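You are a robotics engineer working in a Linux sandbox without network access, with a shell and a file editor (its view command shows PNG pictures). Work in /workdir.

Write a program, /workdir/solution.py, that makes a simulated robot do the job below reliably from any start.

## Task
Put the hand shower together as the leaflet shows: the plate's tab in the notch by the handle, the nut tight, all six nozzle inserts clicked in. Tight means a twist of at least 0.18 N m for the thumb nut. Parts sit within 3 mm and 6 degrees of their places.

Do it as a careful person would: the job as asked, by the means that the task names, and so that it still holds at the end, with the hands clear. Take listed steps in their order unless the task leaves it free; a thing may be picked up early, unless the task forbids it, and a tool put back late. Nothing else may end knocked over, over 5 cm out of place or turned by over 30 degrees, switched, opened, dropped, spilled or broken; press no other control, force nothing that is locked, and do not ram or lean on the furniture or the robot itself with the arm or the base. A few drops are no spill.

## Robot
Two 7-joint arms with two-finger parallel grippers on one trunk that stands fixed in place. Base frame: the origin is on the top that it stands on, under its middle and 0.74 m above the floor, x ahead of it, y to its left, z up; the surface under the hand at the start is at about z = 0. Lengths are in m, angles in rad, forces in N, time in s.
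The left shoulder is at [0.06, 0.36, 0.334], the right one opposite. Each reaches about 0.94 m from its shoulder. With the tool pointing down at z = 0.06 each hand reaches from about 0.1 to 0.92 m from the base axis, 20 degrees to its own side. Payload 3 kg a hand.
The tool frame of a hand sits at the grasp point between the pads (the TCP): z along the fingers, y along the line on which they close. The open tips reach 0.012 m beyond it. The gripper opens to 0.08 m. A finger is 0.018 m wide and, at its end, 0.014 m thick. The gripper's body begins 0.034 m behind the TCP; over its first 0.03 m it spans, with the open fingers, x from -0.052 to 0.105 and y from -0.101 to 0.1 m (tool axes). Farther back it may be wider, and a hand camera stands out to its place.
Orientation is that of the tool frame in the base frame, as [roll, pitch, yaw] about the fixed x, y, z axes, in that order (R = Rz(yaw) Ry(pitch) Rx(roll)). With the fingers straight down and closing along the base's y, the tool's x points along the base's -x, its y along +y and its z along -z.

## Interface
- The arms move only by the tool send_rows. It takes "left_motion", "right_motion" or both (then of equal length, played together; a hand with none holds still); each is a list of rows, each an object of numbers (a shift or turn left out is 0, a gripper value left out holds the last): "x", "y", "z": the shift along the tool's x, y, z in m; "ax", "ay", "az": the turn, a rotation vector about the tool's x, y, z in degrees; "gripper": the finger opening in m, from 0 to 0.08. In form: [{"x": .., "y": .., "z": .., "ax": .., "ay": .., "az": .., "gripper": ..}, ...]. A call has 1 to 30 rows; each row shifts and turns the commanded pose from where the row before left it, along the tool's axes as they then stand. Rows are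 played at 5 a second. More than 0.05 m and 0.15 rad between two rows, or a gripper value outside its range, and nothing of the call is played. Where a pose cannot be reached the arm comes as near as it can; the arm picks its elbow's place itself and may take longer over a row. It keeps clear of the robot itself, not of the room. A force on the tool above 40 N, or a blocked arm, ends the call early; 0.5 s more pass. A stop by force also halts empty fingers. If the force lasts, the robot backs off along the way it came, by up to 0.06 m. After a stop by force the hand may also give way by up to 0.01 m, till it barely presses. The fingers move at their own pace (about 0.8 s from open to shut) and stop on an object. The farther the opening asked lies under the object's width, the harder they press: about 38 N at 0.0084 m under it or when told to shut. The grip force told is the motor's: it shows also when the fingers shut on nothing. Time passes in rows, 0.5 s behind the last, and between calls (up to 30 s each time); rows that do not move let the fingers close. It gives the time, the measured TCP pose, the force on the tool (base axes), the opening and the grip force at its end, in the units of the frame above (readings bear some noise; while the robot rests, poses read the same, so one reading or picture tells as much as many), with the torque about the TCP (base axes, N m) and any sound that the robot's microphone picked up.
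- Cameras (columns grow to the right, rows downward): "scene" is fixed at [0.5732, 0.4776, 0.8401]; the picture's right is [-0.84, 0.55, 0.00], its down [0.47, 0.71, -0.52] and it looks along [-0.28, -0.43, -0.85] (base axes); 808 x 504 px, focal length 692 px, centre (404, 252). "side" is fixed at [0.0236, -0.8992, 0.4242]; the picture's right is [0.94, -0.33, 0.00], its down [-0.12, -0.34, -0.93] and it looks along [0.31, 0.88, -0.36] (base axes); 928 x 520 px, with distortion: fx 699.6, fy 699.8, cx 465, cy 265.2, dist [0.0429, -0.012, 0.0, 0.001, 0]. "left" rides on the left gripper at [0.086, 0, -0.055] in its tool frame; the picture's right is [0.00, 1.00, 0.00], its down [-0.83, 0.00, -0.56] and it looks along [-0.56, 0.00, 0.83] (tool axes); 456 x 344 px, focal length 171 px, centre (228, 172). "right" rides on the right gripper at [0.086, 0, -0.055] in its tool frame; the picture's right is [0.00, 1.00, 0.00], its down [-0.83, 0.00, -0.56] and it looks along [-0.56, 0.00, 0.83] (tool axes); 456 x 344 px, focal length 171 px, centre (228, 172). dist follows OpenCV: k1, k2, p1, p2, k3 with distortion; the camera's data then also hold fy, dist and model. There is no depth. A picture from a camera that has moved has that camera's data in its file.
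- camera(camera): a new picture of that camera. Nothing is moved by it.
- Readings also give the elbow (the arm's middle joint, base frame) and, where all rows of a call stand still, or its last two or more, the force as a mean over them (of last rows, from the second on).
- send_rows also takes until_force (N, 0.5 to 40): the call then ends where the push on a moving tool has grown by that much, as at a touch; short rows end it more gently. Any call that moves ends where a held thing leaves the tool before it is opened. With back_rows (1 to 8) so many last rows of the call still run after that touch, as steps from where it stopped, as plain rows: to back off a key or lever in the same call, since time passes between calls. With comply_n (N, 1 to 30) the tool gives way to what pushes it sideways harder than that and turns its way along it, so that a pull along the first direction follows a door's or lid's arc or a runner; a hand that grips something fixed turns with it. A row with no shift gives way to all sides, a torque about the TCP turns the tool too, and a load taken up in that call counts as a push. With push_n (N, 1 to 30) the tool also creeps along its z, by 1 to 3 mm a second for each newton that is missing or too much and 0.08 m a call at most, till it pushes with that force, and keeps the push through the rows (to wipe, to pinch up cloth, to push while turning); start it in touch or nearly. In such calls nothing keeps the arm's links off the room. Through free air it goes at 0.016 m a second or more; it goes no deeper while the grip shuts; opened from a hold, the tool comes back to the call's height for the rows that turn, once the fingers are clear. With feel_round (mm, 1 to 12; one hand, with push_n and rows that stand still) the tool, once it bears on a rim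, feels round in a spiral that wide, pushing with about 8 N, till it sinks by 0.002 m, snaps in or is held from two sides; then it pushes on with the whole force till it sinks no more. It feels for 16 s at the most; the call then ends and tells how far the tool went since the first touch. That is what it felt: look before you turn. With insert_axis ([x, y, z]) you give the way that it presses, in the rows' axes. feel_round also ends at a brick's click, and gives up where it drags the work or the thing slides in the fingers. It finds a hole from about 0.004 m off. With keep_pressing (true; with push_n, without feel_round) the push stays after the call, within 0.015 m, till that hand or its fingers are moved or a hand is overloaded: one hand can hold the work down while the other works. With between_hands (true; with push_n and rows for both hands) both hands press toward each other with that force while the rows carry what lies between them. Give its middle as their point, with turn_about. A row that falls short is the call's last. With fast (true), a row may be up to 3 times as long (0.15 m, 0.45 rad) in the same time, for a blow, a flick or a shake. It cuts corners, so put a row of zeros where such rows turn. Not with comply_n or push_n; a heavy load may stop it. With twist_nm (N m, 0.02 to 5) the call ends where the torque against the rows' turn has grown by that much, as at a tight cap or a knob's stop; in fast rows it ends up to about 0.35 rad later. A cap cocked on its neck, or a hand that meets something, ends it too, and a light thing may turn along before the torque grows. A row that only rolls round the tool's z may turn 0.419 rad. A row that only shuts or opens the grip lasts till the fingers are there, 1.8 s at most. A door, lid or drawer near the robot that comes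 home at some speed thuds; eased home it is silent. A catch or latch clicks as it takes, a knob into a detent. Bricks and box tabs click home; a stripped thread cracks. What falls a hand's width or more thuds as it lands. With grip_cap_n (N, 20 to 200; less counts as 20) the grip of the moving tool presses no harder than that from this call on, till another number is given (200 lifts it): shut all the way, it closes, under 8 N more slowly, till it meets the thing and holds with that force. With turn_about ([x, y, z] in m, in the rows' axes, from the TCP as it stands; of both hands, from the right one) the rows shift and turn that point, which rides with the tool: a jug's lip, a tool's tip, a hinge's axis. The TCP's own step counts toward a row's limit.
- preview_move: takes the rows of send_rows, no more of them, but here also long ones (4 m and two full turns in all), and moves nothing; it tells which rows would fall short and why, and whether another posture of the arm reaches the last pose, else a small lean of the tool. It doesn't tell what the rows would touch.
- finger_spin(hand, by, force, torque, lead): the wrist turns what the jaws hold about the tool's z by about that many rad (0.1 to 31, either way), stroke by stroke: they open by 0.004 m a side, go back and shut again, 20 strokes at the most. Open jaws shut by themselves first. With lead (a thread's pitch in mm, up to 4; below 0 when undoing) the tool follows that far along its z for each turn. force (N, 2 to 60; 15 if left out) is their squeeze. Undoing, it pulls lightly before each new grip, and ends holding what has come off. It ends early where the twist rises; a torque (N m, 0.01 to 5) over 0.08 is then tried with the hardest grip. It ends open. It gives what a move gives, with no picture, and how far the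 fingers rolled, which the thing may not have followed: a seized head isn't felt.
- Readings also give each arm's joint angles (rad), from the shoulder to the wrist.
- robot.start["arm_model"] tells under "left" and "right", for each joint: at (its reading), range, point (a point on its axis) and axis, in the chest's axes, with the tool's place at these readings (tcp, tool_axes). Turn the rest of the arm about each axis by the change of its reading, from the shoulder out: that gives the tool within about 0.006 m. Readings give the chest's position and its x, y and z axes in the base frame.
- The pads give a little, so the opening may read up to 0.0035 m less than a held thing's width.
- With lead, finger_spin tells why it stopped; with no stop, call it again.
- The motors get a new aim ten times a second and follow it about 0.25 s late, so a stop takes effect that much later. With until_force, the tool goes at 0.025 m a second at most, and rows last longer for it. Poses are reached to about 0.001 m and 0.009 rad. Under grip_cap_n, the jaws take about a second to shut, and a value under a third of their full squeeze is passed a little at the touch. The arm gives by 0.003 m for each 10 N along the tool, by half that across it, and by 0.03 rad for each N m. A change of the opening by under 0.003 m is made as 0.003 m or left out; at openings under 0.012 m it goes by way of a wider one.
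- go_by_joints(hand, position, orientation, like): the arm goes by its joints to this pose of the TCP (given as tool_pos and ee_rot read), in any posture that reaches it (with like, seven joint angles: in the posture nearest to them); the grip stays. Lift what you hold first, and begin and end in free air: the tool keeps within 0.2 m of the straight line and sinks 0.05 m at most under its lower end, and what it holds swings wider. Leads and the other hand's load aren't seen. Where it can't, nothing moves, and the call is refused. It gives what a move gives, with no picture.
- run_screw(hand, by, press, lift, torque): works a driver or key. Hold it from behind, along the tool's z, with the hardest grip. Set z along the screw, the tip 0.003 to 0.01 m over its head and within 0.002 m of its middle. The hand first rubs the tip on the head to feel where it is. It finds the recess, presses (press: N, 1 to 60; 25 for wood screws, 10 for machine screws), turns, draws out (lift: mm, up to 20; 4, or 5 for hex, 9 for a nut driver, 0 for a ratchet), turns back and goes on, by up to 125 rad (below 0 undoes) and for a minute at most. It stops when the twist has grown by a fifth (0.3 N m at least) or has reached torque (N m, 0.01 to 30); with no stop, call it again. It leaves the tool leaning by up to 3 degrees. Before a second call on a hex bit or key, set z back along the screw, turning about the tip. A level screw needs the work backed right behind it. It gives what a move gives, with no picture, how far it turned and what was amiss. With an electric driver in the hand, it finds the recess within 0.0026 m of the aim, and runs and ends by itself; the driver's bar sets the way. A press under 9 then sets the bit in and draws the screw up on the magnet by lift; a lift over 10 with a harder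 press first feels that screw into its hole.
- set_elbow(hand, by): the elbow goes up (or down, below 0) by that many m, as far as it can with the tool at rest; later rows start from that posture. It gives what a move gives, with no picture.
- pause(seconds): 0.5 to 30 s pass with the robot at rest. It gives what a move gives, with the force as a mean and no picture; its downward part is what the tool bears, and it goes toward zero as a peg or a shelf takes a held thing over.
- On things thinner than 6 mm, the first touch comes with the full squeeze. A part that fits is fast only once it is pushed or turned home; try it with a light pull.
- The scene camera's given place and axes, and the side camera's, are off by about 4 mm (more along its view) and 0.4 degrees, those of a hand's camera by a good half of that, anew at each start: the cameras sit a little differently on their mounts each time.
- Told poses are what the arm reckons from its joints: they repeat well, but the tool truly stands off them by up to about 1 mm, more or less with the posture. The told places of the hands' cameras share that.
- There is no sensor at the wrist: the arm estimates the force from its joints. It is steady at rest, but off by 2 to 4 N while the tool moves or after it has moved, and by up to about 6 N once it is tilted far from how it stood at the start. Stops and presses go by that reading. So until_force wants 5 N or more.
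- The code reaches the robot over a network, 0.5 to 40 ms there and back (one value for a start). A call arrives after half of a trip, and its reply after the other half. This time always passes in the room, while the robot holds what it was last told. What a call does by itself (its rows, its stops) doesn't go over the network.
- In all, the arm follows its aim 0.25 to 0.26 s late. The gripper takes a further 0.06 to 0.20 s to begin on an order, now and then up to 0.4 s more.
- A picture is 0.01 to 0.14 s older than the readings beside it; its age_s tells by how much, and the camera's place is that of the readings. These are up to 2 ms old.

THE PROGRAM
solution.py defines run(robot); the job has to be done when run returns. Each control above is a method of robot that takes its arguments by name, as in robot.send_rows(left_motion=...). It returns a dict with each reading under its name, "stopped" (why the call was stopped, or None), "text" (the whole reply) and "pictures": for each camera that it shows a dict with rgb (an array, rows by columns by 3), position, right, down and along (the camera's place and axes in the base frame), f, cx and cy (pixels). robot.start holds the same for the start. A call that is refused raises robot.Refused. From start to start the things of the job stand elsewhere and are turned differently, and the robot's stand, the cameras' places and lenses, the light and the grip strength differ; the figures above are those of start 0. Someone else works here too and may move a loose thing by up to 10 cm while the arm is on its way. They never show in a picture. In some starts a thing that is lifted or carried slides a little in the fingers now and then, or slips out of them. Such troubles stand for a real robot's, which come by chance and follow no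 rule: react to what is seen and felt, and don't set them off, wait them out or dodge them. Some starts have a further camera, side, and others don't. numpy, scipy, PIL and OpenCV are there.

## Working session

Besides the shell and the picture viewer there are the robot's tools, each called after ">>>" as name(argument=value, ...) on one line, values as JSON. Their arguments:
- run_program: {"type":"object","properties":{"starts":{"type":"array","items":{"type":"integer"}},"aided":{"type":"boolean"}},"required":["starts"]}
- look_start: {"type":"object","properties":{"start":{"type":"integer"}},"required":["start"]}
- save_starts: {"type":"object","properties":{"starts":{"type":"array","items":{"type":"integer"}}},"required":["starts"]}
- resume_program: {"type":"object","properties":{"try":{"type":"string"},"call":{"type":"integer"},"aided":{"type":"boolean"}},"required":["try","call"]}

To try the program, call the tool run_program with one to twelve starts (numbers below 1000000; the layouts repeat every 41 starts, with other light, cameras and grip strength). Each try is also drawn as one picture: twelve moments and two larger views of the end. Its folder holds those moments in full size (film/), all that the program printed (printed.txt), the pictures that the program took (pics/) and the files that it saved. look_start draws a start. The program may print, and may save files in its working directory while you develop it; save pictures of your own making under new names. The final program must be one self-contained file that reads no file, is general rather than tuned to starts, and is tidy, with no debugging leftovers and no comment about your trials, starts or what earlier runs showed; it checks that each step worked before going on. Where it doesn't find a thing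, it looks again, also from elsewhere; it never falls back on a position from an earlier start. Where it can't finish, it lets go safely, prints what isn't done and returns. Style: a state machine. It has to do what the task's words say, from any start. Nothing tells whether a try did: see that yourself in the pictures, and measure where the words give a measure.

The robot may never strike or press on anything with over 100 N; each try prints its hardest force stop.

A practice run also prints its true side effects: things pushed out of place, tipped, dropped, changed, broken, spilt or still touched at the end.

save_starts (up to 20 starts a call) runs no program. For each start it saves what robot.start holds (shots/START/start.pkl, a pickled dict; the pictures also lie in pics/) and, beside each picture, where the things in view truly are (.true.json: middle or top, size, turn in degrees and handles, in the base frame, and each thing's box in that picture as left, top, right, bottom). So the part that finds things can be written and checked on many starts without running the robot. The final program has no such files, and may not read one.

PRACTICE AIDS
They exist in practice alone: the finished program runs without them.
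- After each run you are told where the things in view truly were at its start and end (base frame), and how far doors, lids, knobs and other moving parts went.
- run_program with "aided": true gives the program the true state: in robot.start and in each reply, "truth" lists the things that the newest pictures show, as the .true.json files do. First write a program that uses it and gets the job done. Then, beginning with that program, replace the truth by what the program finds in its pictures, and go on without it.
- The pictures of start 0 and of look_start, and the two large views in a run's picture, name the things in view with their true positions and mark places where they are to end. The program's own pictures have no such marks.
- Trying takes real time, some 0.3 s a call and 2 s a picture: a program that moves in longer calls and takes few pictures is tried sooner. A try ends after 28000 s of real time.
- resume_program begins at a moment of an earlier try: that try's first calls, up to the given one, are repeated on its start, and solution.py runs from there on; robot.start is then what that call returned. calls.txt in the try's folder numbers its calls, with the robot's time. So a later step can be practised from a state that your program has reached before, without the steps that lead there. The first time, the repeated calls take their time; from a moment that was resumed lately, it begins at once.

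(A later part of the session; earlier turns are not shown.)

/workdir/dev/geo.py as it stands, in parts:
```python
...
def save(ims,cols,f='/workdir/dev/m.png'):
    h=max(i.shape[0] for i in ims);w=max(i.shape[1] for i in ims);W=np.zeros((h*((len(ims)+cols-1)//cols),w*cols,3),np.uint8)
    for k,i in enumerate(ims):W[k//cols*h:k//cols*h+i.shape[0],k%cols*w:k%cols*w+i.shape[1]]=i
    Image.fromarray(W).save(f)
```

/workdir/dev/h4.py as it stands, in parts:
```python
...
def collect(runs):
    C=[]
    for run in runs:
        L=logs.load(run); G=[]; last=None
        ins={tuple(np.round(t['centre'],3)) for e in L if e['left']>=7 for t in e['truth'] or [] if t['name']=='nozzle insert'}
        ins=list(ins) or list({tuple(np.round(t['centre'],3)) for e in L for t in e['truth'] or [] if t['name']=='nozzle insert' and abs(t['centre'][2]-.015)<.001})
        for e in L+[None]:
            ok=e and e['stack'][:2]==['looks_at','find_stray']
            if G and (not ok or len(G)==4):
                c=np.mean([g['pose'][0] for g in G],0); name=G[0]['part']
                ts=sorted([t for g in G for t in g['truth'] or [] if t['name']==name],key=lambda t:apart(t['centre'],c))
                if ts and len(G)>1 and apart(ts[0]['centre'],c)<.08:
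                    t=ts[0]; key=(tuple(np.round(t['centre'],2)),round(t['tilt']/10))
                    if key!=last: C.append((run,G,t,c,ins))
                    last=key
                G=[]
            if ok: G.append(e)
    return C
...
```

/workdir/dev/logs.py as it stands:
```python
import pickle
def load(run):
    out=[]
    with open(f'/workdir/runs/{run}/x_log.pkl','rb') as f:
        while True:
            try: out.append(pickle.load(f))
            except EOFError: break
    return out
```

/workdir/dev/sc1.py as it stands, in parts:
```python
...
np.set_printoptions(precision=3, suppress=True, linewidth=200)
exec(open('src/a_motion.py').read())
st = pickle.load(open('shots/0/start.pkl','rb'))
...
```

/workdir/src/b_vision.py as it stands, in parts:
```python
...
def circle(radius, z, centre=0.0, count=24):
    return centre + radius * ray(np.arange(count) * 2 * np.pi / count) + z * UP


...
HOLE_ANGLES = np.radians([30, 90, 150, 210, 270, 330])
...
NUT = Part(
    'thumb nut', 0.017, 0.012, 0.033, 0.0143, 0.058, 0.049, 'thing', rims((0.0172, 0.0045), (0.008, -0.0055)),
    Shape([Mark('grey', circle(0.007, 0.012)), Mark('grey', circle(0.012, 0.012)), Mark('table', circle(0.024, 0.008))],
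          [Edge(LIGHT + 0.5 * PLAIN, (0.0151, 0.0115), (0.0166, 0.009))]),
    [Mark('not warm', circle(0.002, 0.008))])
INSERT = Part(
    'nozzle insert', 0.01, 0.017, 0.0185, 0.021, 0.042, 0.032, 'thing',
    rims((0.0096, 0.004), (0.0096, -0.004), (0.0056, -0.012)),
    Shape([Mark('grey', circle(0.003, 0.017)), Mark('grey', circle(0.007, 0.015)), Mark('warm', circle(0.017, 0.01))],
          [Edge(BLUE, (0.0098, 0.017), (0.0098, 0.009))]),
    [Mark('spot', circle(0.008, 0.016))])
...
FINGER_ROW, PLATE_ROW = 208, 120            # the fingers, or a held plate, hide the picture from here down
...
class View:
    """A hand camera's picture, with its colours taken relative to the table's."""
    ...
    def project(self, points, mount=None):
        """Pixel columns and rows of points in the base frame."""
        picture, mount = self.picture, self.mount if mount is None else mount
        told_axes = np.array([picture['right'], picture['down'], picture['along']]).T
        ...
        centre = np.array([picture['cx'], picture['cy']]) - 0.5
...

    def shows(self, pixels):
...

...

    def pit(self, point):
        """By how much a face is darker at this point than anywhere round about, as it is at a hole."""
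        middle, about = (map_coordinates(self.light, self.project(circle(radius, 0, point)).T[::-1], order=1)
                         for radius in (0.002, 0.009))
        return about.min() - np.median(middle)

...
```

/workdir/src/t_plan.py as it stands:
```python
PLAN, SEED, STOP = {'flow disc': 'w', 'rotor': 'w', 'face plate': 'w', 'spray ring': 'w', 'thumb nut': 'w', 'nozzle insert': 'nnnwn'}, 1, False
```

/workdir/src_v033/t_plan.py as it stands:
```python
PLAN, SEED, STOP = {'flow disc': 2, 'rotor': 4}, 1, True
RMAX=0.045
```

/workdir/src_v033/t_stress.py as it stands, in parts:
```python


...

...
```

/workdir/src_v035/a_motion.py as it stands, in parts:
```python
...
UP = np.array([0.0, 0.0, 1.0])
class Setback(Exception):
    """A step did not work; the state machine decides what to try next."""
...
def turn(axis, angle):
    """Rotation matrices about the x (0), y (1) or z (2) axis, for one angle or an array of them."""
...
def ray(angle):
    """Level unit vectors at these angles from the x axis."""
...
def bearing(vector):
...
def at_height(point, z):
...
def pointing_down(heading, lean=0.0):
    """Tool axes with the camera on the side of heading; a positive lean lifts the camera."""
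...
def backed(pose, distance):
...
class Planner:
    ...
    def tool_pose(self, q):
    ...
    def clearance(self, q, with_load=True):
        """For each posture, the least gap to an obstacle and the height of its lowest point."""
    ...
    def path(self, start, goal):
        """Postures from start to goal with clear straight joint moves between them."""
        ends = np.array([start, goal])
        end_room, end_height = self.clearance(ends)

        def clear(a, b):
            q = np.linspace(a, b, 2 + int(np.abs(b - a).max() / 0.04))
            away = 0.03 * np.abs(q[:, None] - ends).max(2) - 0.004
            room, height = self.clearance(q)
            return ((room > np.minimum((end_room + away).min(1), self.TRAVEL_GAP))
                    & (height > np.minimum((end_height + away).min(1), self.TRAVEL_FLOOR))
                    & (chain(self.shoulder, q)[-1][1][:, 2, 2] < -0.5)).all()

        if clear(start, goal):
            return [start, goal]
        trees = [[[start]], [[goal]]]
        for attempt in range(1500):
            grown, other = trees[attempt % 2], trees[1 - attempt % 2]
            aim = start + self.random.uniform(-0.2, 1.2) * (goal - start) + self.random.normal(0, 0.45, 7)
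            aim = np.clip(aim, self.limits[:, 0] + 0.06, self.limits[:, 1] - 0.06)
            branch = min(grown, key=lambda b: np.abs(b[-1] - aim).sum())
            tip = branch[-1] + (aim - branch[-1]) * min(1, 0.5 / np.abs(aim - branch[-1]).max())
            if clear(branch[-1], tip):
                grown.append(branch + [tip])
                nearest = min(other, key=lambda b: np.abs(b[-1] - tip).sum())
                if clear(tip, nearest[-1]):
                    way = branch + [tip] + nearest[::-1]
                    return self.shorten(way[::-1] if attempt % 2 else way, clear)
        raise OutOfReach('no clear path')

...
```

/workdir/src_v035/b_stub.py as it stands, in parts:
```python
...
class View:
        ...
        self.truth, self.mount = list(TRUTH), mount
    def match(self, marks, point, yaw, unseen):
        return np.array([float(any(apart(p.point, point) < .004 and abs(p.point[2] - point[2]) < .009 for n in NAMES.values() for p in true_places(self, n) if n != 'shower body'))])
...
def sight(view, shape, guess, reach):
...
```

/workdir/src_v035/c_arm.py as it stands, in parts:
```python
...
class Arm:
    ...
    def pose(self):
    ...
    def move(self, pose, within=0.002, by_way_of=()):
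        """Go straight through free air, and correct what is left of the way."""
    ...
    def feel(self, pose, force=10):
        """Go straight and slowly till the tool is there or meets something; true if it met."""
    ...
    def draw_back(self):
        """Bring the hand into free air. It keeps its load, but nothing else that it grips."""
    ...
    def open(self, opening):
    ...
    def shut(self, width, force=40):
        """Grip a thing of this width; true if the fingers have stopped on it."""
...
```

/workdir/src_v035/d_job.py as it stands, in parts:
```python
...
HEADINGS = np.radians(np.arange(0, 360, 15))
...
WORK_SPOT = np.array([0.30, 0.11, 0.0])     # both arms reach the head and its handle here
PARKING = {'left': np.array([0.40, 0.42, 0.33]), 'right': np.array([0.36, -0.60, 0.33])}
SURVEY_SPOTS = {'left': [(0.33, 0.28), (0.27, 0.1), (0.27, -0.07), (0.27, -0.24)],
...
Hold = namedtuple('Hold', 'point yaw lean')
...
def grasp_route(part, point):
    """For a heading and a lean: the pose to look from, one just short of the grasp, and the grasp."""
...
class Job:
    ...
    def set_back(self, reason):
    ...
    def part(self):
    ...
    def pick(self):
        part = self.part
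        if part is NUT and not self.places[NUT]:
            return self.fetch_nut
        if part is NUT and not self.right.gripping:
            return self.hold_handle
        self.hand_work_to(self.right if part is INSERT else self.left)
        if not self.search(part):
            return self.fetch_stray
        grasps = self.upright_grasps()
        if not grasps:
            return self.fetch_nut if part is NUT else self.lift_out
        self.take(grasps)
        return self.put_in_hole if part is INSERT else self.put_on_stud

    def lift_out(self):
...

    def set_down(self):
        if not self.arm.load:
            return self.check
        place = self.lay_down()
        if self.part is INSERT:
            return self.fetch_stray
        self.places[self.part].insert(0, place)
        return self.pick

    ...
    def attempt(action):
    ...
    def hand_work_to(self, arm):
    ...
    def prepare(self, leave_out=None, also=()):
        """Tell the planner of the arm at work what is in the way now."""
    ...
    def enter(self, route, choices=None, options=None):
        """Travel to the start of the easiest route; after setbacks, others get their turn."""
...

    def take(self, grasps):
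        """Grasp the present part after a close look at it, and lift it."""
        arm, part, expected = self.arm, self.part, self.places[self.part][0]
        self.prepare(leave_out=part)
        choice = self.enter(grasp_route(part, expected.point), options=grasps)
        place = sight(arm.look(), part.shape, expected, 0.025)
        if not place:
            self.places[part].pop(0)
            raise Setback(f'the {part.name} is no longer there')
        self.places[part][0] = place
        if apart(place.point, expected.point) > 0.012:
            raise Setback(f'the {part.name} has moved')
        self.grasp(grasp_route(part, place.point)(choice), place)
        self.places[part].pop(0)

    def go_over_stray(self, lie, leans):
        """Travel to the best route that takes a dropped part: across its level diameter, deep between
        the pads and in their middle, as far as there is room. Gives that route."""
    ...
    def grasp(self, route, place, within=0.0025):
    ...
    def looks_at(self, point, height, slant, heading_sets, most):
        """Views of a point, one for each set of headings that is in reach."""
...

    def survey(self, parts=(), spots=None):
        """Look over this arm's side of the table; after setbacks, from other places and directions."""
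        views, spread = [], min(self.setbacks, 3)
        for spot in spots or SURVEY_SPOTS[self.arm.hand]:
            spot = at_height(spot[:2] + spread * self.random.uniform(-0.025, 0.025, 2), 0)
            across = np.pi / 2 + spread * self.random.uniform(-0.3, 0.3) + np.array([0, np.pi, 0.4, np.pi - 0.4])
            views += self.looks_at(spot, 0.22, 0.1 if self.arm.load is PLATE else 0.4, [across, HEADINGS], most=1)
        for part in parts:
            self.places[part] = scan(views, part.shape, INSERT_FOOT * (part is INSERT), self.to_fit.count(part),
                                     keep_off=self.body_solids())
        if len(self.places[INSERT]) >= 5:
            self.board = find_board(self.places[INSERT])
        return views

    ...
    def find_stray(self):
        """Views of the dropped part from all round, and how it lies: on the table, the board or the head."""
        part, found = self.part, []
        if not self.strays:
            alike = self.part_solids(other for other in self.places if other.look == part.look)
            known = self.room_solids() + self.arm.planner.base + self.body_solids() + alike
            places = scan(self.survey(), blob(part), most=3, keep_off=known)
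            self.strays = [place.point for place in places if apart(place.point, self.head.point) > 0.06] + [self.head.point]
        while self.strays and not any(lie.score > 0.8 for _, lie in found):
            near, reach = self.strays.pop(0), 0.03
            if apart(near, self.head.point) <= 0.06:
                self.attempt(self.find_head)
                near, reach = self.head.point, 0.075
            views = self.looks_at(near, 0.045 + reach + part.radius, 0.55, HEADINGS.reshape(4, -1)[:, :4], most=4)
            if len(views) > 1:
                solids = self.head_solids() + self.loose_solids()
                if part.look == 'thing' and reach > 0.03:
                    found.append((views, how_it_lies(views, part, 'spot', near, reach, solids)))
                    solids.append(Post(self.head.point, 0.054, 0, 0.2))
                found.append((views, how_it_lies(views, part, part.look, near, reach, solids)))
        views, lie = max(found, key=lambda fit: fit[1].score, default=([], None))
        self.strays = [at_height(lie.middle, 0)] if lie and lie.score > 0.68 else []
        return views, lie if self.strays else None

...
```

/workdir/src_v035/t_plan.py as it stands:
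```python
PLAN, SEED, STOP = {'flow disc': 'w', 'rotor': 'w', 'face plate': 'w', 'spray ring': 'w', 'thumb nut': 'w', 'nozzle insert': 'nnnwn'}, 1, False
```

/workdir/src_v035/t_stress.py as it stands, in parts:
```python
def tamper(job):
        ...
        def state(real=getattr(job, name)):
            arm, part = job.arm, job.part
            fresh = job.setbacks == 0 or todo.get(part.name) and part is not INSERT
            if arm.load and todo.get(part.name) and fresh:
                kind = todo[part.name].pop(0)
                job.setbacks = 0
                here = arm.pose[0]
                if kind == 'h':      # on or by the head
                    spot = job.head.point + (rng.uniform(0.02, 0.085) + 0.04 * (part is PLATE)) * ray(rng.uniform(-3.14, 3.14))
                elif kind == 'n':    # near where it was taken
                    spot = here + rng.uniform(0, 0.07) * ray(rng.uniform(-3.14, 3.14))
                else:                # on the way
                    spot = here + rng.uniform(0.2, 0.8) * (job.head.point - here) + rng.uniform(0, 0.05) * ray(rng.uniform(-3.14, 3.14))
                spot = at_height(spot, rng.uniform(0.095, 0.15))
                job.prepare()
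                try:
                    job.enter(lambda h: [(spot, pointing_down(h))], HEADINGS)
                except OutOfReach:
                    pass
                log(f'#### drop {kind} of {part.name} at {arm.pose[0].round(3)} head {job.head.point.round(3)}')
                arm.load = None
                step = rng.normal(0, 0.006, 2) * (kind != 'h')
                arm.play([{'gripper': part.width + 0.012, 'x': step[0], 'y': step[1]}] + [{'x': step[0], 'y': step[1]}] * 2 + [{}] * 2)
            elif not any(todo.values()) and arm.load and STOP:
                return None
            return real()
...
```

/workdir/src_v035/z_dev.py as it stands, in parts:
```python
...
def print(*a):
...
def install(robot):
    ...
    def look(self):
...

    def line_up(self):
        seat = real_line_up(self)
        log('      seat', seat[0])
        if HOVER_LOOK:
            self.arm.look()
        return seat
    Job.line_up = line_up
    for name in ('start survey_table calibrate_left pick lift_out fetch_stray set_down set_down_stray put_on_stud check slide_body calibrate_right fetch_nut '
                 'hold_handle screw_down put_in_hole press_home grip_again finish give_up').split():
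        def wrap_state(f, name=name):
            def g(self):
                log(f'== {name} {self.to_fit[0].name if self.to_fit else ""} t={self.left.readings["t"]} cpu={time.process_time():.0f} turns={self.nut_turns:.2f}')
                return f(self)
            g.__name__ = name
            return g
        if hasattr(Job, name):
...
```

```bash
cd /workdir; python3 - <<'E'
p='src/a_motion.py'; s=open(p).read()
s=s.replace('''        end_room, end_height = self.clearance(ends)

''','''        end_room, end_height = self.clearance(ends)
        most_rise = max(-0.5, *(self.tool_pose(end)[1][2, 2] + 0.2 for end in ends))    # of the fingers' direction

''')
s=s.replace("[:, 2, 2] < -0.5)).all()","[:, 2, 2] < most_rise)).all()")
open(p,'w').write(s)

p='src/d_job.py'; s=open(p).read()
s=s.replace('''PARKING = {''','''MEETING = np.array([0.33, 0.0, 0.19])       # where a part passes from hand to hand
PARKING = {''')
s=s.replace('''        self.take(grasps)
        return self.put_in_hole if part is INSERT else self.put_on_stud
''','''        return self.take(grasps, then=self.put_in_hole if part is INSERT else self.put_on_stud)
''')
s=s.replace('''                    self.take(grasps)
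                    return self.set_down
''','''                    return self.take(grasps, then=self.set_down)
''')
s=s.replace('''    def take(self, grasps):
        """Grasp the present part after a close look at it, and lift it."""
''','''    def take(self, grasps, then):
        """Grasp the present part after a close look at it, and lift it; gives the state to go on with."""
''')
s=s.replace('''        place = sight(arm.look(), part.shape, expected, 0.025)
''','''        view = arm.look()
        place = sight(view, part.shape, expected, 0.025)
''')
s=s.replace('''        self.grasp(grasp_route(part, place.point)(choice), place)
        self.places[part].pop(0)
''','''        self.grasp(grasp_route(part, place.point)(choice), place)
        self.places[part].pop(0)
        upside_down = part is NUT and view.pit(place.point + part.height * UP) > 0.08
        return self.turn_over if upside_down else then
''')
s=s.replace('''    def set_down(self):
''','''    def turn_over(self):
        """Pass a part that is upside down to the other hand, which takes it from the opposite side."""
        part, (foot, _, lean) = self.part, self.in_hand
        giver, taker = (self.left, self.right) if self.left.load else (self.right, self.left)
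        if not giver.load:
            self.hand_work_to(self.other_arm)
            return self.check
        heading = bearing(taker.planner.shoulder - giver.planner.shoulder)

        def offer(roll):
            axes = pointing_down(heading, np.pi / 2) @ turn(2, roll) @ turn(1, lean)
            return MEETING - axes @ foot, axes

        def grip(roll):
            return MEETING + (part.hold - part.height) * ray(heading), pointing_down(heading + np.pi, np.pi / 2) @ turn(2, roll)

        self.arm = taker
        taker.draw_back()
        taker.open(part.width + 0.02)
        self.prepare()
        roll = self.enter(lambda roll: [backed(grip(roll), 0.1)], np.radians([45, -45]))
        self.arm = giver
        self.prepare()
        self.enter(lambda roll: [offer(roll)], [roll])
        taker.move(backed(grip(roll), 0.03))
        taken = not taker.feel(grip(roll)) and taker.shut(part.width)
        (giver if taken else taker).open(part.width + 0.02)
        self.attempt(lambda: taker.move(backed(grip(roll), 0.1), 0.005))
        if not taken:
            raise Setback(f'the {taker.hand} hand does not get the {part.name}')
        taker.load, self.in_hand = part, Hold(np.array([0, 0, part.hold]), 0.0, 0.0)
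        self.attempt(self.park)
        self.arm = taker
        self.set_back(f'the {part.name} lay upside down')
        return self.set_down

    def set_down(self):
''')
s=s.replace('''            views = self.looks_at(near, 0.045 + reach + part.radius, 0.55, HEADINGS.reshape(4, -1)[:, :4], most=4)
            if len(views) > 1:
''','''            views = self.looks_round(near, 0.045 + reach + part.radius)
            if views:
''')
s=s.replace('''    def survey(self, parts=(), spots=None):''','''    def looks_round(self, point, height):
        """Views of a point from two to four sides; close to the arm's base, from higher and farther out."""
        outward = ray(bearing(point - self.arm.planner.shoulder))
        for out in (0, 0.04, 0.08):
            views = self.looks_at(point + out * outward, height + out, 0.55, HEADINGS.reshape(4, -1)[:, :4], most=4)
            if len(views) > 1:
                return views
        return []

    def survey(self, parts=(), spots=None):''')
open(p,'w').write(s)
p='src/z_dev.py'; s=open(p).read()
s=s.replace("fetch_stray set_down ","fetch_stray turn_over set_down ")
open(p,'w').write(s)
p='src/b_stub.py'; s=open(p).read()
s=s.replace("    def match(","    def pit(self, point):\n        return 0\n    def match(")
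open(p,'w').write(s)
E
sed -i "s/\['looks_at','find_stray'\]/['looks_at','looks_round']/" dev/h4.py
dev/mk.sh dev; grep -n "^21[0-9] \|^22[0-9] " runs/035_start78/calls.txt | tr '\n' ';'; cat src/t_tamper.py; ls runs/034_start38; grep -n "^==" runs/034_start38/x_dev.txt | sed -n '30,60p' | cut -c1-70
```

```text
210:210 256.1 s go_by_joints;211:211 256.2 s camera;212:212 258.1 s go_by_joints;213:213 260.0 s go_by_joints;214:214 260.0 s camera;215:215 262.1 s go_by_joints;216:216 264.1 s go_by_joints;217:217 266.2 s go_by_joints;218:218 268.2 s go_by_joints;219:219 268.2 s camera;220:220 269.7 s go_by_joints;221:221 269.7 s camera;222:222 274.1 s go_by_joints;223:223 276.1 s go_by_joints;224:224 276.1 s camera;225:225 278.1 s go_by_joints;226:226 280.0 s go_by_joints;227:227 280.0 s camera;228:228 282.3 s go_by_joints;229:229 284.4 s go_by_joints;

def tamper(job):
    spots = [(0.36, -0.24, 0.05, 0.6), (0.3, -0.62, 0.06, 0.9), (0.42, -0.1, 0.10, 0.0), (0.25, -0.52, 0.045, 0.8), (0.385, -0.40, 0.06, 0.6), (0.42, 0.0, 0.06, 0.9)]
    real = job.put_in_hole
    def put_in_hole():
        arm = job.arm
        if len(spots) == len(job.to_fit):
            spot = spots.pop(0)
            job.prepare()
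            h = job.enter(lambda h: [(np.array([spot[0], spot[1], 0.11]), pointing_down(h, spot[3]))], HEADINGS)
            arm.move((np.array(spot[:3]), pointing_down(h, spot[3])))
            arm.open(0.04)
            arm.draw_back()
        return real()
    job.put_in_hole = put_in_hole
calls.txt
film
film.png
pics
printed.txt
solution.py
x_dev.txt
x_lies.pkl
x_log.pkl
139:== check face plate t=307.4 cpu=27 turns=0.00
143:== pick spray ring t=308.6 cpu=27 turns=0.00
147:== put_on_stud spray ring t=324.1 cpu=27 turns=0.00
148:== check spray ring t=324.1 cpu=27 turns=0.00
152:== fetch_stray spray ring t=327.4 cpu=28 turns=0.00
162:== pick spray ring t=354.5 cpu=32 turns=0.00
165:== put_on_stud spray ring t=370.3 cpu=32 turns=0.00
172:== check spray ring t=381.9 cpu=33 turns=0.00
176:== slide_body thumb nut t=383.1 cpu=33 turns=0.00
180:== calibrate_right thumb nut t=404.0 cpu=33 turns=0.00
186:== pick thumb nut t=425.8 cpu=34 turns=0.00
187:== fetch_nut thumb nut t=425.8 cpu=34 turns=0.00
193:== lift_out thumb nut t=440.9 cpu=36 turns=0.00
196:== set_down thumb nut t=458.4 cpu=37 turns=0.00
199:== pick thumb nut t=470.6 cpu=37 turns=0.00
200:== hold_handle thumb nut t=470.6 cpu=37 turns=0.00
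203:== pick thumb nut t=483.6 cpu=37 turns=0.00
208:== put_on_stud thumb nut t=498.6 cpu=38 turns=0.00
209:== check thumb nut t=498.6 cpu=38 turns=0.00
213:== fetch_stray thumb nut t=499.9 cpu=38 turns=0.00
234:== set_down_stray thumb nut t=579.8 cpu=47 turns=0.00
236:== fetch_stray thumb nut t=586.3 cpu=47 turns=0.00
245:== set_down_stray thumb nut t=615.2 cpu=50 turns=0.00
247:== fetch_stray thumb nut t=626.9 cpu=50 turns=0.00
256:== set_down_stray thumb nut t=654.4 cpu=54 turns=0.00
258:== fetch_stray thumb nut t=663.3 cpu=54 turns=0.00
267:== set_down_stray thumb nut t=700.0 cpu=57 turns=0.00
269:== fetch_stray thumb nut t=711.6 cpu=57 turns=0.00
280:== set_down_stray thumb nut t=742.5 cpu=60 turns=0.00
282:== fetch_stray thumb nut t=749.2 cpu=60 turns=0.00
291:== set_down_stray thumb nut t=780.9 cpu=63 turns=0.00
```

```bash
cd /workdir; python3 - <<'E'
p='src/t_stress.py'; s=open(p).read()
s=s.replace('''                here = arm.pose[0]
''','''                here = arm.pose[0]
                if kind == 'f':
                    return job.turn_over
''')
open(p,'w').write(s)
E
echo "PLAN, SEED, STOP = {'thumb nut': 'fh', 'nozzle insert': 'hhh'}, 2, True" > src/t_plan.py; dev/mk.sh dev "t_plan.py t_stress.py"
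```

```text
(no output)
```

>>> run_program(starts=[78,30,45,50], aided=true)

```text
start 78: the program ran to its end; ended at 1527 s after 1087 calls; force stops 4, the hardest at 40 N; side effects: hs nozzle4 on the floor; picture: runs/036_start78/film.png
truly, at the start (base frame, m): shower body middle [0.244, -0.297, 0.028], turned -84.0 degrees; flow disc middle [0.14, -0.106, 0.005], turned -92.0 degrees; rotor middle [0.209, -0.022, 0.006], turned -110.0 degrees; face plate middle [0.351, 0.044, 0.01], turned -74.0 degrees; spray ring middle [0.136, 0.186, 0.004], turned -67.0 degrees; nozzle insert middle [0.349, -0.375, 0.015], turned -90.0 degrees; nozzle insert middle [0.349, -0.43, 0.015], turned -90.0 degrees; nozzle insert middle [0.349, -0.485, 0.015], turned -90.0 degrees; nozzle insert middle [0.401, -0.375, 0.015], turned -90.0 degrees; nozzle insert middle [0.401, -0.43, 0.015], turned -90.0 degrees; nozzle insert middle [0.401, -0.485, 0.015], turned -90.0 degrees; thumb nut middle [0.142, -0.473, 0.006], turned -78.0 degrees; leaflet middle [0.56, -0.206, 0.133], turned -93.0 degrees
truly, at the end (base frame, m): shower body middle [0.291, 0.047, 0.028], turned -100.0 degrees; face plate middle [0.304, 0.115, 0.04], turned -100.0 degrees; spray ring middle [0.304, 0.118, 0.044], turned -54.0 degrees; nozzle insert middle [0.342, 0.112, 0.041], turned -114.0 degrees; nozzle insert middle [0.317, 0.083, 0.041], turned -75.0 degrees; nozzle insert middle [0.264, 0.135, 0.049], turned 42.0 degrees; nozzle insert middle [0.317, 0.167, 0.049], turned 26.0 degrees; nozzle insert middle [0.578, 0.245, -0.731], turned 157.0 degrees; nozzle insert middle [0.401, 0.21, 0.009], turned 93.0 degrees; thumb nut middle [0.304, 0.119, 0.055],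 turned -13.0 degrees
Not done: nozzle insert, nozzle insert, nozzle insert, nozzle insert

start 30: the program ran to its end; ended at 1752 s after 1297 calls; force stops 1, the hardest at 40 N; side effects: hs nozzle3 is still touched; picture: runs/036_start30/film.png
truly, at the start (base frame, m): shower body middle [0.197, -0.095, 0.028], turned -84.0 degrees; flow disc middle [0.209, 0.144, 0.005], turned -97.0 degrees; rotor middle [0.077, 0.098, 0.006], turned -117.0 degrees; face plate middle [0.364, 0.154, 0.01], turned -31.0 degrees; spray ring middle [0.207, 0.264, 0.004], turned -117.0 degrees; nozzle insert middle [0.349, -0.225, 0.015], turned -90.0 degrees; nozzle insert middle [0.349, -0.28, 0.015], turned -90.0 degrees; nozzle insert middle [0.349, -0.335, 0.015], turned -90.0 degrees; nozzle insert middle [0.401, -0.225, 0.015], turned -90.0 degrees; nozzle insert middle [0.401, -0.28, 0.015], turned -90.0 degrees; nozzle insert middle [0.401, -0.335, 0.015], turned -90.0 degrees; thumb nut middle [0.257, -0.306, 0.006], turned -70.0 degrees; leaflet middle [0.595, -0.089, 0.133], turned -90.0 degrees
truly, at the end (base frame, m): shower body middle [0.272, 0.045, 0.028], turned -113.0 degrees; flow disc middle [0.301, 0.113, 0.017], turned -19.0 degrees; rotor middle [0.302, 0.112, 0.027], turned -54.0 degrees; face plate middle [0.3, 0.11, 0.04], turned -112.0 degrees; spray ring middle [0.301, 0.113, 0.044], turned -62.0 degrees; nozzle insert middle [0.25, 0.13, 0.049], turned -15.0 degrees; nozzle insert middle [0.262, 0.077, 0.049], turned -150.0 degrees; nozzle insert middle [0.349, -0.335, 0.015], turned -90.0 degrees; nozzle insert middle [0.4, 0.189, 0.078], turned 133.0 degrees; nozzle insert middle [0.336, 0.098, 0.041], turned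 169.0 degrees; nozzle insert middle [0.306, 0.075, 0.041], turned 64.0 degrees; thumb nut middle [0.301, 0.112, 0.055], turned 156.0 degrees; leaflet middle [0.595, -0.089, 0.133], turned -90.0 degrees

start 45: the program ran to its end; ended at 904 s after 683 calls; force stops 0; side effects: hs nozzle4 is still touched; picture: runs/036_start45/film.png
truly, at the start (base frame, m): shower body middle [0.253, -0.334, 0.028], turned -90.0 degrees; flow disc middle [0.142, -0.063, 0.005], turned -60.0 degrees; rotor middle [0.182, 0.027, 0.006], turned -76.0 degrees; face plate middle [0.353, -0.034, 0.01], turned -56.0 degrees; spray ring middle [0.269, 0.098, 0.004], turned -114.0 degrees; nozzle insert middle [0.349, -0.425, 0.015], turned -90.0 degrees; nozzle insert middle [0.349, -0.48, 0.015], turned -90.0 degrees; nozzle insert middle [0.349, -0.535, 0.015], turned -90.0 degrees; nozzle insert middle [0.401, -0.425, 0.015], turned -90.0 degrees; nozzle insert middle [0.401, -0.48, 0.015], turned -90.0 degrees; nozzle insert middle [0.401, -0.535, 0.015], turned -90.0 degrees; thumb nut middle [0.147, -0.51, 0.006], turned -108.0 degrees; leaflet middle [0.604, -0.224, 0.133], turned -91.0 degrees
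truly, at the end (base frame, m): shower body middle [0.299, 0.04, 0.028], turned -92.0 degrees; flow disc middle [0.301, 0.114, 0.017], turned -93.0 degrees; rotor middle [0.302, 0.114, 0.027], turned -150.0 degrees; face plate middle [0.301, 0.11, 0.04], turned -92.0 degrees; spray ring middle [0.302, 0.114, 0.044], turned 145.0 degrees; nozzle insert middle [0.321, 0.146, 0.041], turned 86.0 degrees; nozzle insert middle [0.283, 0.146, 0.046], turned -40.0 degrees; nozzle insert middle [0.339, 0.113, 0.041], turned 44.0 degrees; nozzle insert middle [0.319, 0.08, 0.041], turned -43.0 degrees; nozzle insert middle [0.401, -0.479, 0.077], turned -86.0 degrees; nozzle insert middle [0.267, 0.127, 0.049], turned -15.0 degrees; thumb nut middle [0.302, 0.113, 0.055], turned 4.0 degrees; leaflet middle [0.604, -0.224, 0.133], turned -91.0 degrees

start 50: the program ran to its end; ended at 1138 s after 909 calls; force stops 2, the hardest at 40 N; side effects: hs nozzle5 is still touched; picture: runs/036_start50/film.png
truly, at the start (base frame, m): shower body middle [0.232, -0.282, 0.028], turned -100.0 degrees; flow disc middle [0.113, -0.043, 0.005], turned -76.0 degrees; rotor middle [0.137, 0.069, 0.006], turned -73.0 degrees; face plate middle [0.378, 0.062, 0.01], turned -95.0 degrees; spray ring middle [0.204, 0.155, 0.004], turned -54.0 degrees; nozzle insert middle [0.349, -0.375, 0.015], turned -90.0 degrees; nozzle insert middle [0.349, -0.43, 0.015], turned -90.0 degrees; nozzle insert middle [0.349, -0.485, 0.015], turned -90.0 degrees; nozzle insert middle [0.401, -0.375, 0.015], turned -90.0 degrees; nozzle insert middle [0.401, -0.43, 0.015], turned -90.0 degrees; nozzle insert middle [0.401, -0.485, 0.015], turned -90.0 degrees; thumb nut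 middle [0.134, -0.508, 0.006], turned -111.0 degrees; leaflet middle [0.593, -0.165, 0.133], turned -89.0 degrees
truly, at the end (base frame, m): shower body middle [0.29, 0.037, 0.028], turned -97.0 degrees; face plate middle [0.299, 0.107, 0.04], turned -97.0 degrees; spray ring middle [0.299, 0.11, 0.044], turned 173.0 degrees; nozzle insert middle [0.276, 0.095, 0.049], turned 97.0 degrees; nozzle insert middle [0.337, 0.105, 0.041], turned 6.0 degrees; nozzle insert middle [0.284, 0.157, 0.049], turned -15.0 degrees; nozzle insert middle [0.293, 0.053, 0.049], turned 73.0 degrees; nozzle insert middle [0.314, 0.075, 0.041], turned -124.0 degrees; nozzle insert middle [0.395, 0.179, 0.077], turned 14.0 degrees; thumb nut middle [0.3, 0.11, 0.055], turned -132.0 degrees; leaflet middle [0.593, -0.165, 0.133], turned -89.0 degrees
```

```bash
cd /workdir; for r in 78 45; do echo "-- $r"; grep -E "^>>|LIE|####" runs/036_start$r/x_dev.txt | grep -vE "lay tilted|not in its place|flow disc fitted|rotor fitted|plate fitted" | cut -c1-150 | head -42; done
```

```text
-- 78
>> set_down: the spray ring left the fingers
   LIE 26+4 dark reach 0.03 score 0.84 at [422 152   6] tilt 3 yaw -36 | true off [ 0  0 -2] tilt 0 from head 420
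>> spray ring fitted
>> the thumb nut lay upside down
>> the thumb nut lay upside down
#### drop h of thumb nut at [0.24  0.162 0.112] head [0.301 0.109 0.   ]
   LIE 59+4 thing reach 0.03 score 0.82 at [240 163   5] tilt 0 yaw 1 | true off [0 0 1] tilt 0 from head 80
>> thumb nut fitted
#### drop h of nozzle insert at [0.315 0.158 0.106] head [0.3   0.109 0.   ]
   LIE 75+4 thing reach 0.03 score 0.83 at [ 349 -430   18] tilt 180 yaw -120 | true off [ 0  0 -3] tilt 0 from head 541
   LIE grasp heading -60 lean 0 off [12.  0. -9.] radial -85
>> fetch_stray: no grip on the nozzle insert: the fingers are 0.000 apart
   LIE 79+4 thing reach 0.03 score 0.80 at [ 348 -429   16] tilt 180 yaw -35 | true off [ 0  0 -1] tilt 0 from head 540
   LIE grasp heading -120 lean 0 off [12. -0. -9.] radial -85
>> fetch_stray: no grip on the nozzle insert: the fingers are 0.015 apart
   LIE 83+4 thing reach 0.03 score 0.82 at [ 349 -429   16] tilt 180 yaw -85 | true off [ 0  0 -1] tilt 0 from head 540
   LIE grasp heading -75 lean 0 off [12. -0. -9.] radial -85
>> fetch_stray: no grip on the nozzle insert: the fingers are 0.023 apart
   LIE 87+4 thing reach 0.03 score 0.83 at [ 349 -429   16] tilt 180 yaw -60 | true off [ 0  0 -1] tilt 0 from head 540
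   LIE grasp heading -75 lean 0 off [12. -0. -9.] radial -85
   LIE 91+4 thing reach 0.03 score 0.92 at [394 178  13] tilt 0 yaw 11 | true off [ 0  0 -4] tilt 0 from head 116
>> nozzle insert fitted
>> pick: the nozzle insert is no longer there
>> nozzle insert fitted
#### drop h of nozzle insert at [0.26  0.124 0.097] head [0.3  0.11 0.  ]
   LIE 112+4 thing reach 0.03 score 0.85 at [ 401 -430   17] tilt 180 yaw -99 | true off [ 0  0 -2] tilt 0 from head 549
   LIE grasp heading -45 lean 0 off [12. -0. -9.] radial -79
>> set_down_stray: the nozzle insert left the fingers
   LIE 116+4 thing reach 0.03 score 0.53 at [ 370 -451   24] tilt 60 yaw 125 | true off [ 31 -34  -9] tilt 0 from head 604
   LIE 126+4 thing reach 0.03 score 0.57 at [314 158  52] tilt 0 yaw 58 | true off [ 0  0 -3] tilt 0 from head 49
   LIE 130+2 thing reach 0.03 score 0.72 at [  63 -270   10] tilt 90 yaw -27 | true off [ 338 -215    5] tilt 0 from head 604
   LIE 132+4 thing reach 0.03 score 0.69 at [317 168  45] tilt 90 yaw 72 | true off [ -3 -10   4] tilt 0 from head 49
   LIE 137+4 spot reach 0.075 score 0.67 at [361  82  38] tilt 60 yaw 73 | true off [-23  23   3] tilt 0 from head 38
   LIE 137+4 thing reach 0.075 score 0.60 at [235  92  10] tilt 90 yaw -163 | true off [24 32 39] tilt 0 from head 44
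>> fetch_stray: there is no room for the fingers by the nozzle insert
   LIE 141+2 thing reach 0.03 score 0.71 at [  58 -267   10] tilt 121 yaw 82 | true off [ 343 -218    5] tilt 0 from head 604
>> fetch_stray: there is no room for the fingers by the nozzle insert
   LIE 150+4 thing reach 0.03 score 0.86 at [ 401 -485   18] tilt 180 yaw 50 | true off [ 0  0 -3] tilt 0 from head 604
   LIE grasp heading -90 lean 0 off [12. -0. -9.] radial -80
>> fetch_stray: no grip on the nozzle insert: the fingers are 0.000 apart
   LIE 154+4 thing reach 0.03 score 0.84 at [ 401 -484   17] tilt 180 yaw 12 | true off [-1  0 -2] tilt 0 from head 603
   LIE grasp heading -30 lean 0 off [12. -0. -9.] radial -80
-- 45
>> spray ring fitted
>> the thumb nut lay upside down
>> the thumb nut lay upside down
#### drop h of thumb nut at [0.352 0.056 0.144] head [0.299 0.111 0.   ]
   LIE 49+4 thing reach 0.03 score 0.86 at [353  54   5] tilt 0 yaw -185 | true off [0 1 1] tilt 0 from head 78
>> pick: no grip on the thumb nut: the fingers are 0.000 apart
>> thumb nut fitted
#### drop h of nozzle insert at [0.347 0.139 0.142] head [0.299 0.112 0.   ]
   LIE 73+4 thing reach 0.03 score 0.85 at [ 401 -424   18] tilt 180 yaw 8 | true off [ 0 -1 -3] tilt 0 from head 546
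   LIE grasp heading -75 lean 0 off [12. -0. -9.] radial -79
   LIE 77+4 thing reach 0.03 score 0.88 at [391 180  13] tilt 0 yaw 139 | true off [-1  0 -4] tilt 0 from head 113
>> nozzle insert fitted
>> pick: the nozzle insert is no longer there
>> nozzle insert fitted
#### drop h of nozzle insert at [0.266 0.126 0.132] head [0.301 0.113 0.   ]
   LIE 96+4 thing reach 0.03 score 0.91 at [400 177  13] tilt 0 yaw 68 | true off [ 0  1 -4] tilt 0 from head 118
>> nozzle insert fitted
#### drop h of nozzle insert at [0.278 0.145 0.13 ] head [0.302 0.114 0.   ]
>> nozzle insert fitted
```

```bash
cd /workdir; sed -i "s/if G and (not ok or len(G)==4)/if G and (not ok or len(G)==4)/; s/ok=e and e\['stack'\]\[:2\]==.*/ok=e and e['stack'][0]=='looks_at' and e['stack'][1] in('looks_round','find_stray')/" dev/h4.py; for r in 30 50; do echo "-- $r"; grep -E "^>>|LIE|####" runs/036_start$r/x_dev.txt | grep -vE "lay tilted|not in its place|flow disc fitted|rotor fitted|plate fitted|from head [2-9][0-9][0-9]|radial -[78].$" | cut -c1-150 | sed 's/reach //; s/score //; s/nozzle //' | head -34; done
```

```text
-- 30
>> set_down: the spray ring left the fingers
>> spray ring fitted
>> the thumb nut lay upside down
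>> the thumb nut lay upside down
#### drop h of thumb nut at [0.354 0.1   0.11 ] head [0.298 0.11  0.   ]
   LIE 59+4 thing 0.03 0.90 at [405  90   7] tilt 0 yaw -49 | true off [ 1  0 -1] tilt 180 from head 108
>> the thumb nut lay upside down
>> thumb nut fitted
#### drop h of insert at [0.26  0.075 0.116] head [0.3   0.112 0.   ]
   LIE 77+4 thing 0.03 0.67 at [258  71  50] tilt 60 yaw -111 | true off [ 2  4 -1] tilt 0 from head 53
   LIE 86+4 spot 0.075 0.71 at [356  72  39] tilt 89 yaw -40 | true off [-96   3  10] tilt 0 from head 53
   LIE 86+4 thing 0.075 0.61 at [234  91  10] tilt 90 yaw 205 | true off [ 26 -16  39] tilt 0 from head 53
   LIE grasp heading -40 lean 0 off [ 0.  0. -4.] radial -34
>> fetch_stray: no grip on the insert: the fingers are 0.000 apart
   LIE 90+4 thing 0.03 0.62 at [343  78  49] tilt 60 yaw -46 | true off [-83  -3   0] tilt 0 from head 53
   LIE 102+4 thing 0.03 0.63 at [256  68  45] tilt 90 yaw -132 | true off [4 7 4] tilt 0 from head 53
   LIE 108+4 spot 0.075 0.69 at [356  70  41] tilt 59 yaw -35 | true off [-96   5   8] tilt 0 from head 53
   LIE 108+4 thing 0.075 0.61 at [235  94  11] tilt 60 yaw 112 | true off [ 25 -19  38] tilt 0 from head 53
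   LIE grasp heading -35 lean 0 off [ 0.  0. -4.] radial -35
>> fetch_stray: no grip on the insert: the fingers are 0.000 apart
   LIE 112+4 thing 0.03 0.61 at [337  74  50] tilt 60 yaw -47 | true off [-77   1  -1] tilt 0 from head 53
   LIE 122+4 thing 0.03 0.62 at [211 -54  37] tilt 90 yaw 162 | true off [ 49 129  12] tilt 0 from head 52
   LIE 128+4 thing 0.03 0.65 at [256  72  50] tilt 60 yaw -122 | true off [ 4  3 -1] tilt 0 from head 52
   LIE 133+4 spot 0.075 0.70 at [364  85  36] tilt 89 yaw -6 | true off [-104  -10   13] tilt 0 from head 53
   LIE 133+4 thing 0.075 0.60 at [249 155  13] tilt 60 yaw -156 | true off [ 11 -80  36] tilt 0 from head 53
   LIE grasp heading 165 lean 0 off [ 0.  0. -4.] radial -21
>> fetch_stray: no grip on the insert: the fingers are 0.000 apart
   LIE 137+4 thing 0.03 0.62 at [351  99  50] tilt 60 yaw 1 | true off [-91 -24  -1] tilt 0 from head 53
>> fetch_stray: no grip on the insert: the fingers are 0.000 apart
>> fetch_stray: no grip on the insert: the fingers are 0.015 apart
   LIE 159+4 thing 0.03 0.91 at [390 179  12] tilt 0 yaw -99 | true off [ 1  1 -3] tilt 0 from head 115
>> insert fitted
#### drop h of insert at [0.249 0.143 0.104] head [0.3   0.112 0.   ]
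   LIE 175+4 thing 0.03 0.88 at [211 177  10] tilt 61 yaw -15 | true off [-3  2 -1] tilt 60 from head 114
-- 50
>> spray ring fitted
>> the thumb nut lay upside down
>> the thumb nut lay upside down
#### drop h of thumb nut at [0.245 0.106 0.119] head [0.298 0.109 0.   ]
   LIE 50+4 thing 0.03 0.74 at [236 105  39] tilt 90 yaw 191 | true off [8 1 7] tilt 0 from head 53
   LIE 55+4 spot 0.075 0.68 at [317 121  50] tilt 38 yaw 36 | true off [-73 -15  -4] tilt 0 from head 53
   LIE 55+4 thing 0.075 0.68 at [236 104  38] tilt 90 yaw -180 | true off [8 2 8] tilt 0 from head 53
   LIE grasp heading 11 lean 0 off [ 0.  0. -9.] radial -177
   LIE 59+4 thing 0.03 0.86 at [407 213   5] tilt 0 yaw -46 | true off [ 1 -1  1] tilt 0 from head 151
>> thumb nut fitted
#### drop h of insert at [0.275 0.094 0.137] head [0.298 0.109 0.   ]
>> fetch_stray: no grip on the insert: the fingers are 0.000 apart
   LIE 83+4 thing 0.03 0.91 at [389 182  13] tilt 0 yaw 111 | true off [ 1  1 -4] tilt 0 from head 117
>> insert fitted
#### drop h of insert at [0.28  0.083 0.134] head [0.298 0.11  0.   ]
>> fetch_stray: no grip on the insert: the fingers are 0.000 apart
   LIE 105+4 thing 0.03 0.92 at [391 180  13] tilt 0 yaw -64 | true off [ 0  0 -4] tilt 0 from head 116
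>> insert fitted
#### drop h of insert at [0.282 0.158 0.113] head [0.299 0.11  0.   ]
>> fetch_stray: no grip on the insert: the fingers are 0.013 apart
   LIE 127+4 thing 0.03 0.91 at [394 179  13] tilt 0 yaw -25 | true off [ 1  0 -4] tilt 0 from head 118
```

```bash
cd /workdir; cat > dev/k6.py <<'E'
from vis import *
from PIL import Image
rows=[]
for a in sys.argv[1:]:
    run,ns=a.split(':');L=logs.load(run);row=[];row2=[]
    for n in map(int,ns.split(',')):
        e=L[n];v=View(e['pic'],e['mount']);c=at_height(e['head'][0],.04)
        px=v.project(c).astype(int);r=110
        cut=lambda im:np.pad(im,((160,160),(160,160),(0,0)))[px[1]+160-r:px[1]+160+r,px[0]+160-r:px[0]+160+r]
        row.append(cut(v.picture['rgb']));row2.append(cut((np.stack([v.looks['dark'],v.looks['spot'],v.looks['thing']],-1)*255).astype(np.uint8)))
    rows+=[np.hstack(row),np.hstack(row2)]
w=max(r.shape[1] for r in rows)
Image.fromarray(np.vstack([np.pad(r,((0,0),(0,w-r.shape[1]),(0,0))) for r in rows])).save('m.png')
E
cd dev; python3 k6.py 036_start30:86,87,88,89,77,78,79 036_start78:137,138,139,140,126,127,128 
```

```text
(no output)
```

View /workdir/dev/m.png

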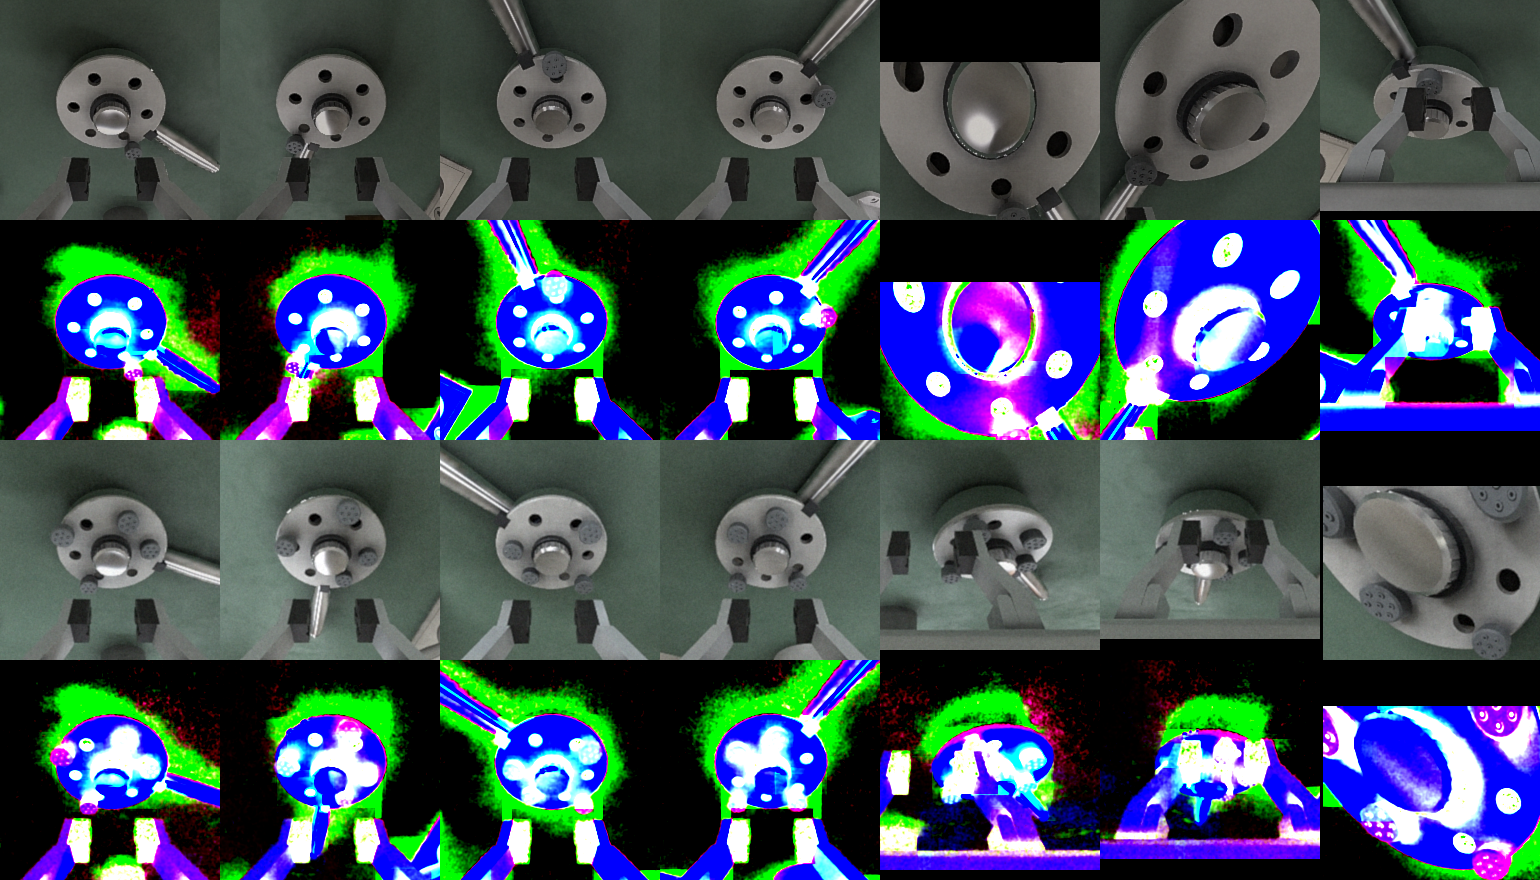

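```bash
cd /workdir; cat > dev/k7.py <<'E'
from vis import *
import glob
np.set_printoptions(precision=2,suppress=True,linewidth=200)
def tints(v):
    rgb=v.picture['rgb'].astype(np.float32)+6
    red,green,blue=np.log(cv2.GaussianBlur(rgb,(0,0),.8)).transpose(2,0,1)
    t=np.stack([(red+green+blue)/3,green-(red+blue)/2,blue-red],-1)
    g=np.percentile(t[:FINGER_ROW,:,1],90);return t-np.median(t[np.abs(t[...,1]-g)<.05],axis=0)
for r in sorted(glob.glob('/workdir/runs/03[346]*')):
    r=r.split('/')[-1];L=logs.load(r);A=[];B=[];N=[]
    for e in L:
        if e['part']!='nozzle insert' or len(e['empty'])>4 or e['stack'][:2] not in (['find_head','<lambda>'],['looks_at','looks_round']) or not e['head']: continue
        v=View(e['pic'],e['mount']);p,y=e['head'];T=tints(v)
        if not v.shows(v.project(circle(.06,.04,p))).all(): continue
        get=lambda P:T[tuple((v.project(P)+.5).astype(int).T[::-1])]
        for k in range(6-len(e['empty'])): A+=list(get(circle(.007,.049,p+.038*ray(y+HOLE_ANGLES[k]))))
        cam=v.picture['position']
        for a in np.arange(1,6)*np.pi/3:
            if ray(y+a)@(cam-p)>0: B+=list(get(p+np.outer([.03,.04,.05],ray(y+a))+.04*UP))
        N+=list(get(circle(.01,.061,p)))
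    if len(A) and len(B):
        f=lambda X:np.percentile(X,[5,50,95],axis=0).T.ravel()
        print(r[-7:],'ins',f(A)[[0,1,2,4,6,7,8]],'plate',f(B)[[0,1,2,4,6,7,8]],'nut',f(N)[[0,1,2,7]])
E
cd dev; python3 k7.py
```

```text
start25 ins [-0.1   0.04  0.12 -0.14 -0.01 -0.    0.01] plate [ 0.18  0.46  0.58 -0.14 -0.09 -0.08 -0.07] nut [-0.11  0.01  0.07 -0.09]
start26 ins [-0.08  0.1   0.2  -0.13 -0.02 -0.01  0.  ] plate [ 0.23  0.51  0.65 -0.14 -0.09 -0.08 -0.07] nut [-0.03  0.05  0.12 -0.1 ]
start27 ins [-0.02  0.1   0.24 -0.14 -0.02 -0.    0.01] plate [ 0.22  0.52  0.71 -0.14 -0.09 -0.08 -0.06] nut [-0.14  0.02  0.3  -0.1 ]
start28 ins [-0.01  0.11  0.2  -0.13 -0.02 -0.01  0.  ] plate [ 0.17  0.42  0.64 -0.13 -0.09 -0.08 -0.07] nut [-0.04  0.07  0.16 -0.09]
start29 ins [-0.08  0.06  0.17 -0.13 -0.02 -0.    0.01] plate [ 0.21  0.49  0.58 -0.13 -0.09 -0.08 -0.07] nut [-0.13  0.01  0.12 -0.09]
start32 ins [-0.08  0.11  0.21 -0.13 -0.02 -0.01  0.  ] plate [ 0.25  0.53  0.65 -0.14 -0.09 -0.08 -0.07] nut [-0.03  0.07  0.15 -0.11]
start33 ins [-0.01  0.11  0.21 -0.14 -0.02 -0.01  0.  ] plate [ 0.16  0.47  0.71 -0.14 -0.09 -0.08 -0.07] nut [ 0.02  0.1   0.17 -0.09]
start34 ins [-0.06  0.1   0.19 -0.13 -0.02 -0.01  0.01] plate [ 0.15  0.49  0.61 -0.13 -0.09 -0.08 -0.07] nut [-0.05  0.06  0.13 -0.09]
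start35 ins [-0.03  0.07  0.18 -0.14 -0.02 -0.    0.01] plate [ 0.38  0.56  0.69 -0.14 -0.08 -0.07 -0.07] nut [-0.03  0.05  0.11 -0.09]
start37 ins [-0.1   0.03  0.12 -0.14 -0.02 -0.01  0.  ] plate [ 0.12  0.36  0.5  -0.13 -0.09 -0.08 -0.08] nut [-0.09 -0.02  0.11 -0.09]
start30 ins [-0.01  0.11  0.18 -0.14 -0.01  0.    0.01] plate [ 0.25  0.45  0.57 -0.14 -0.09 -0.08 -0.06] nut [-0.03  0.02  0.09 -0.1 ]
start45 ins [-0.1   0.08  0.15 -0.14 -0.02 -0.01  0.  ] plate [ 0.12  0.41  0.58 -0.14 -0.1  -0.08 -0.03] nut [-0.02  0.04  0.11 -0.1 ]
start50 ins [-0.11  0.08  0.13 -0.14 -0.01 -0.    0.01] plate [ 0.26  0.37  0.48 -0.14 -0.11 -0.09 -0.08] nut [-0.06  0.    0.05 -0.1 ]
start78 ins [-0.03  0.07  0.17 -0.13 -0.02 -0.01  0.01] plate [ 0.06  0.38  0.53 -0.13 -0.1  -0.08 -0.06] nut [-0.1  -0.02  0.07 -0.1 ]
```

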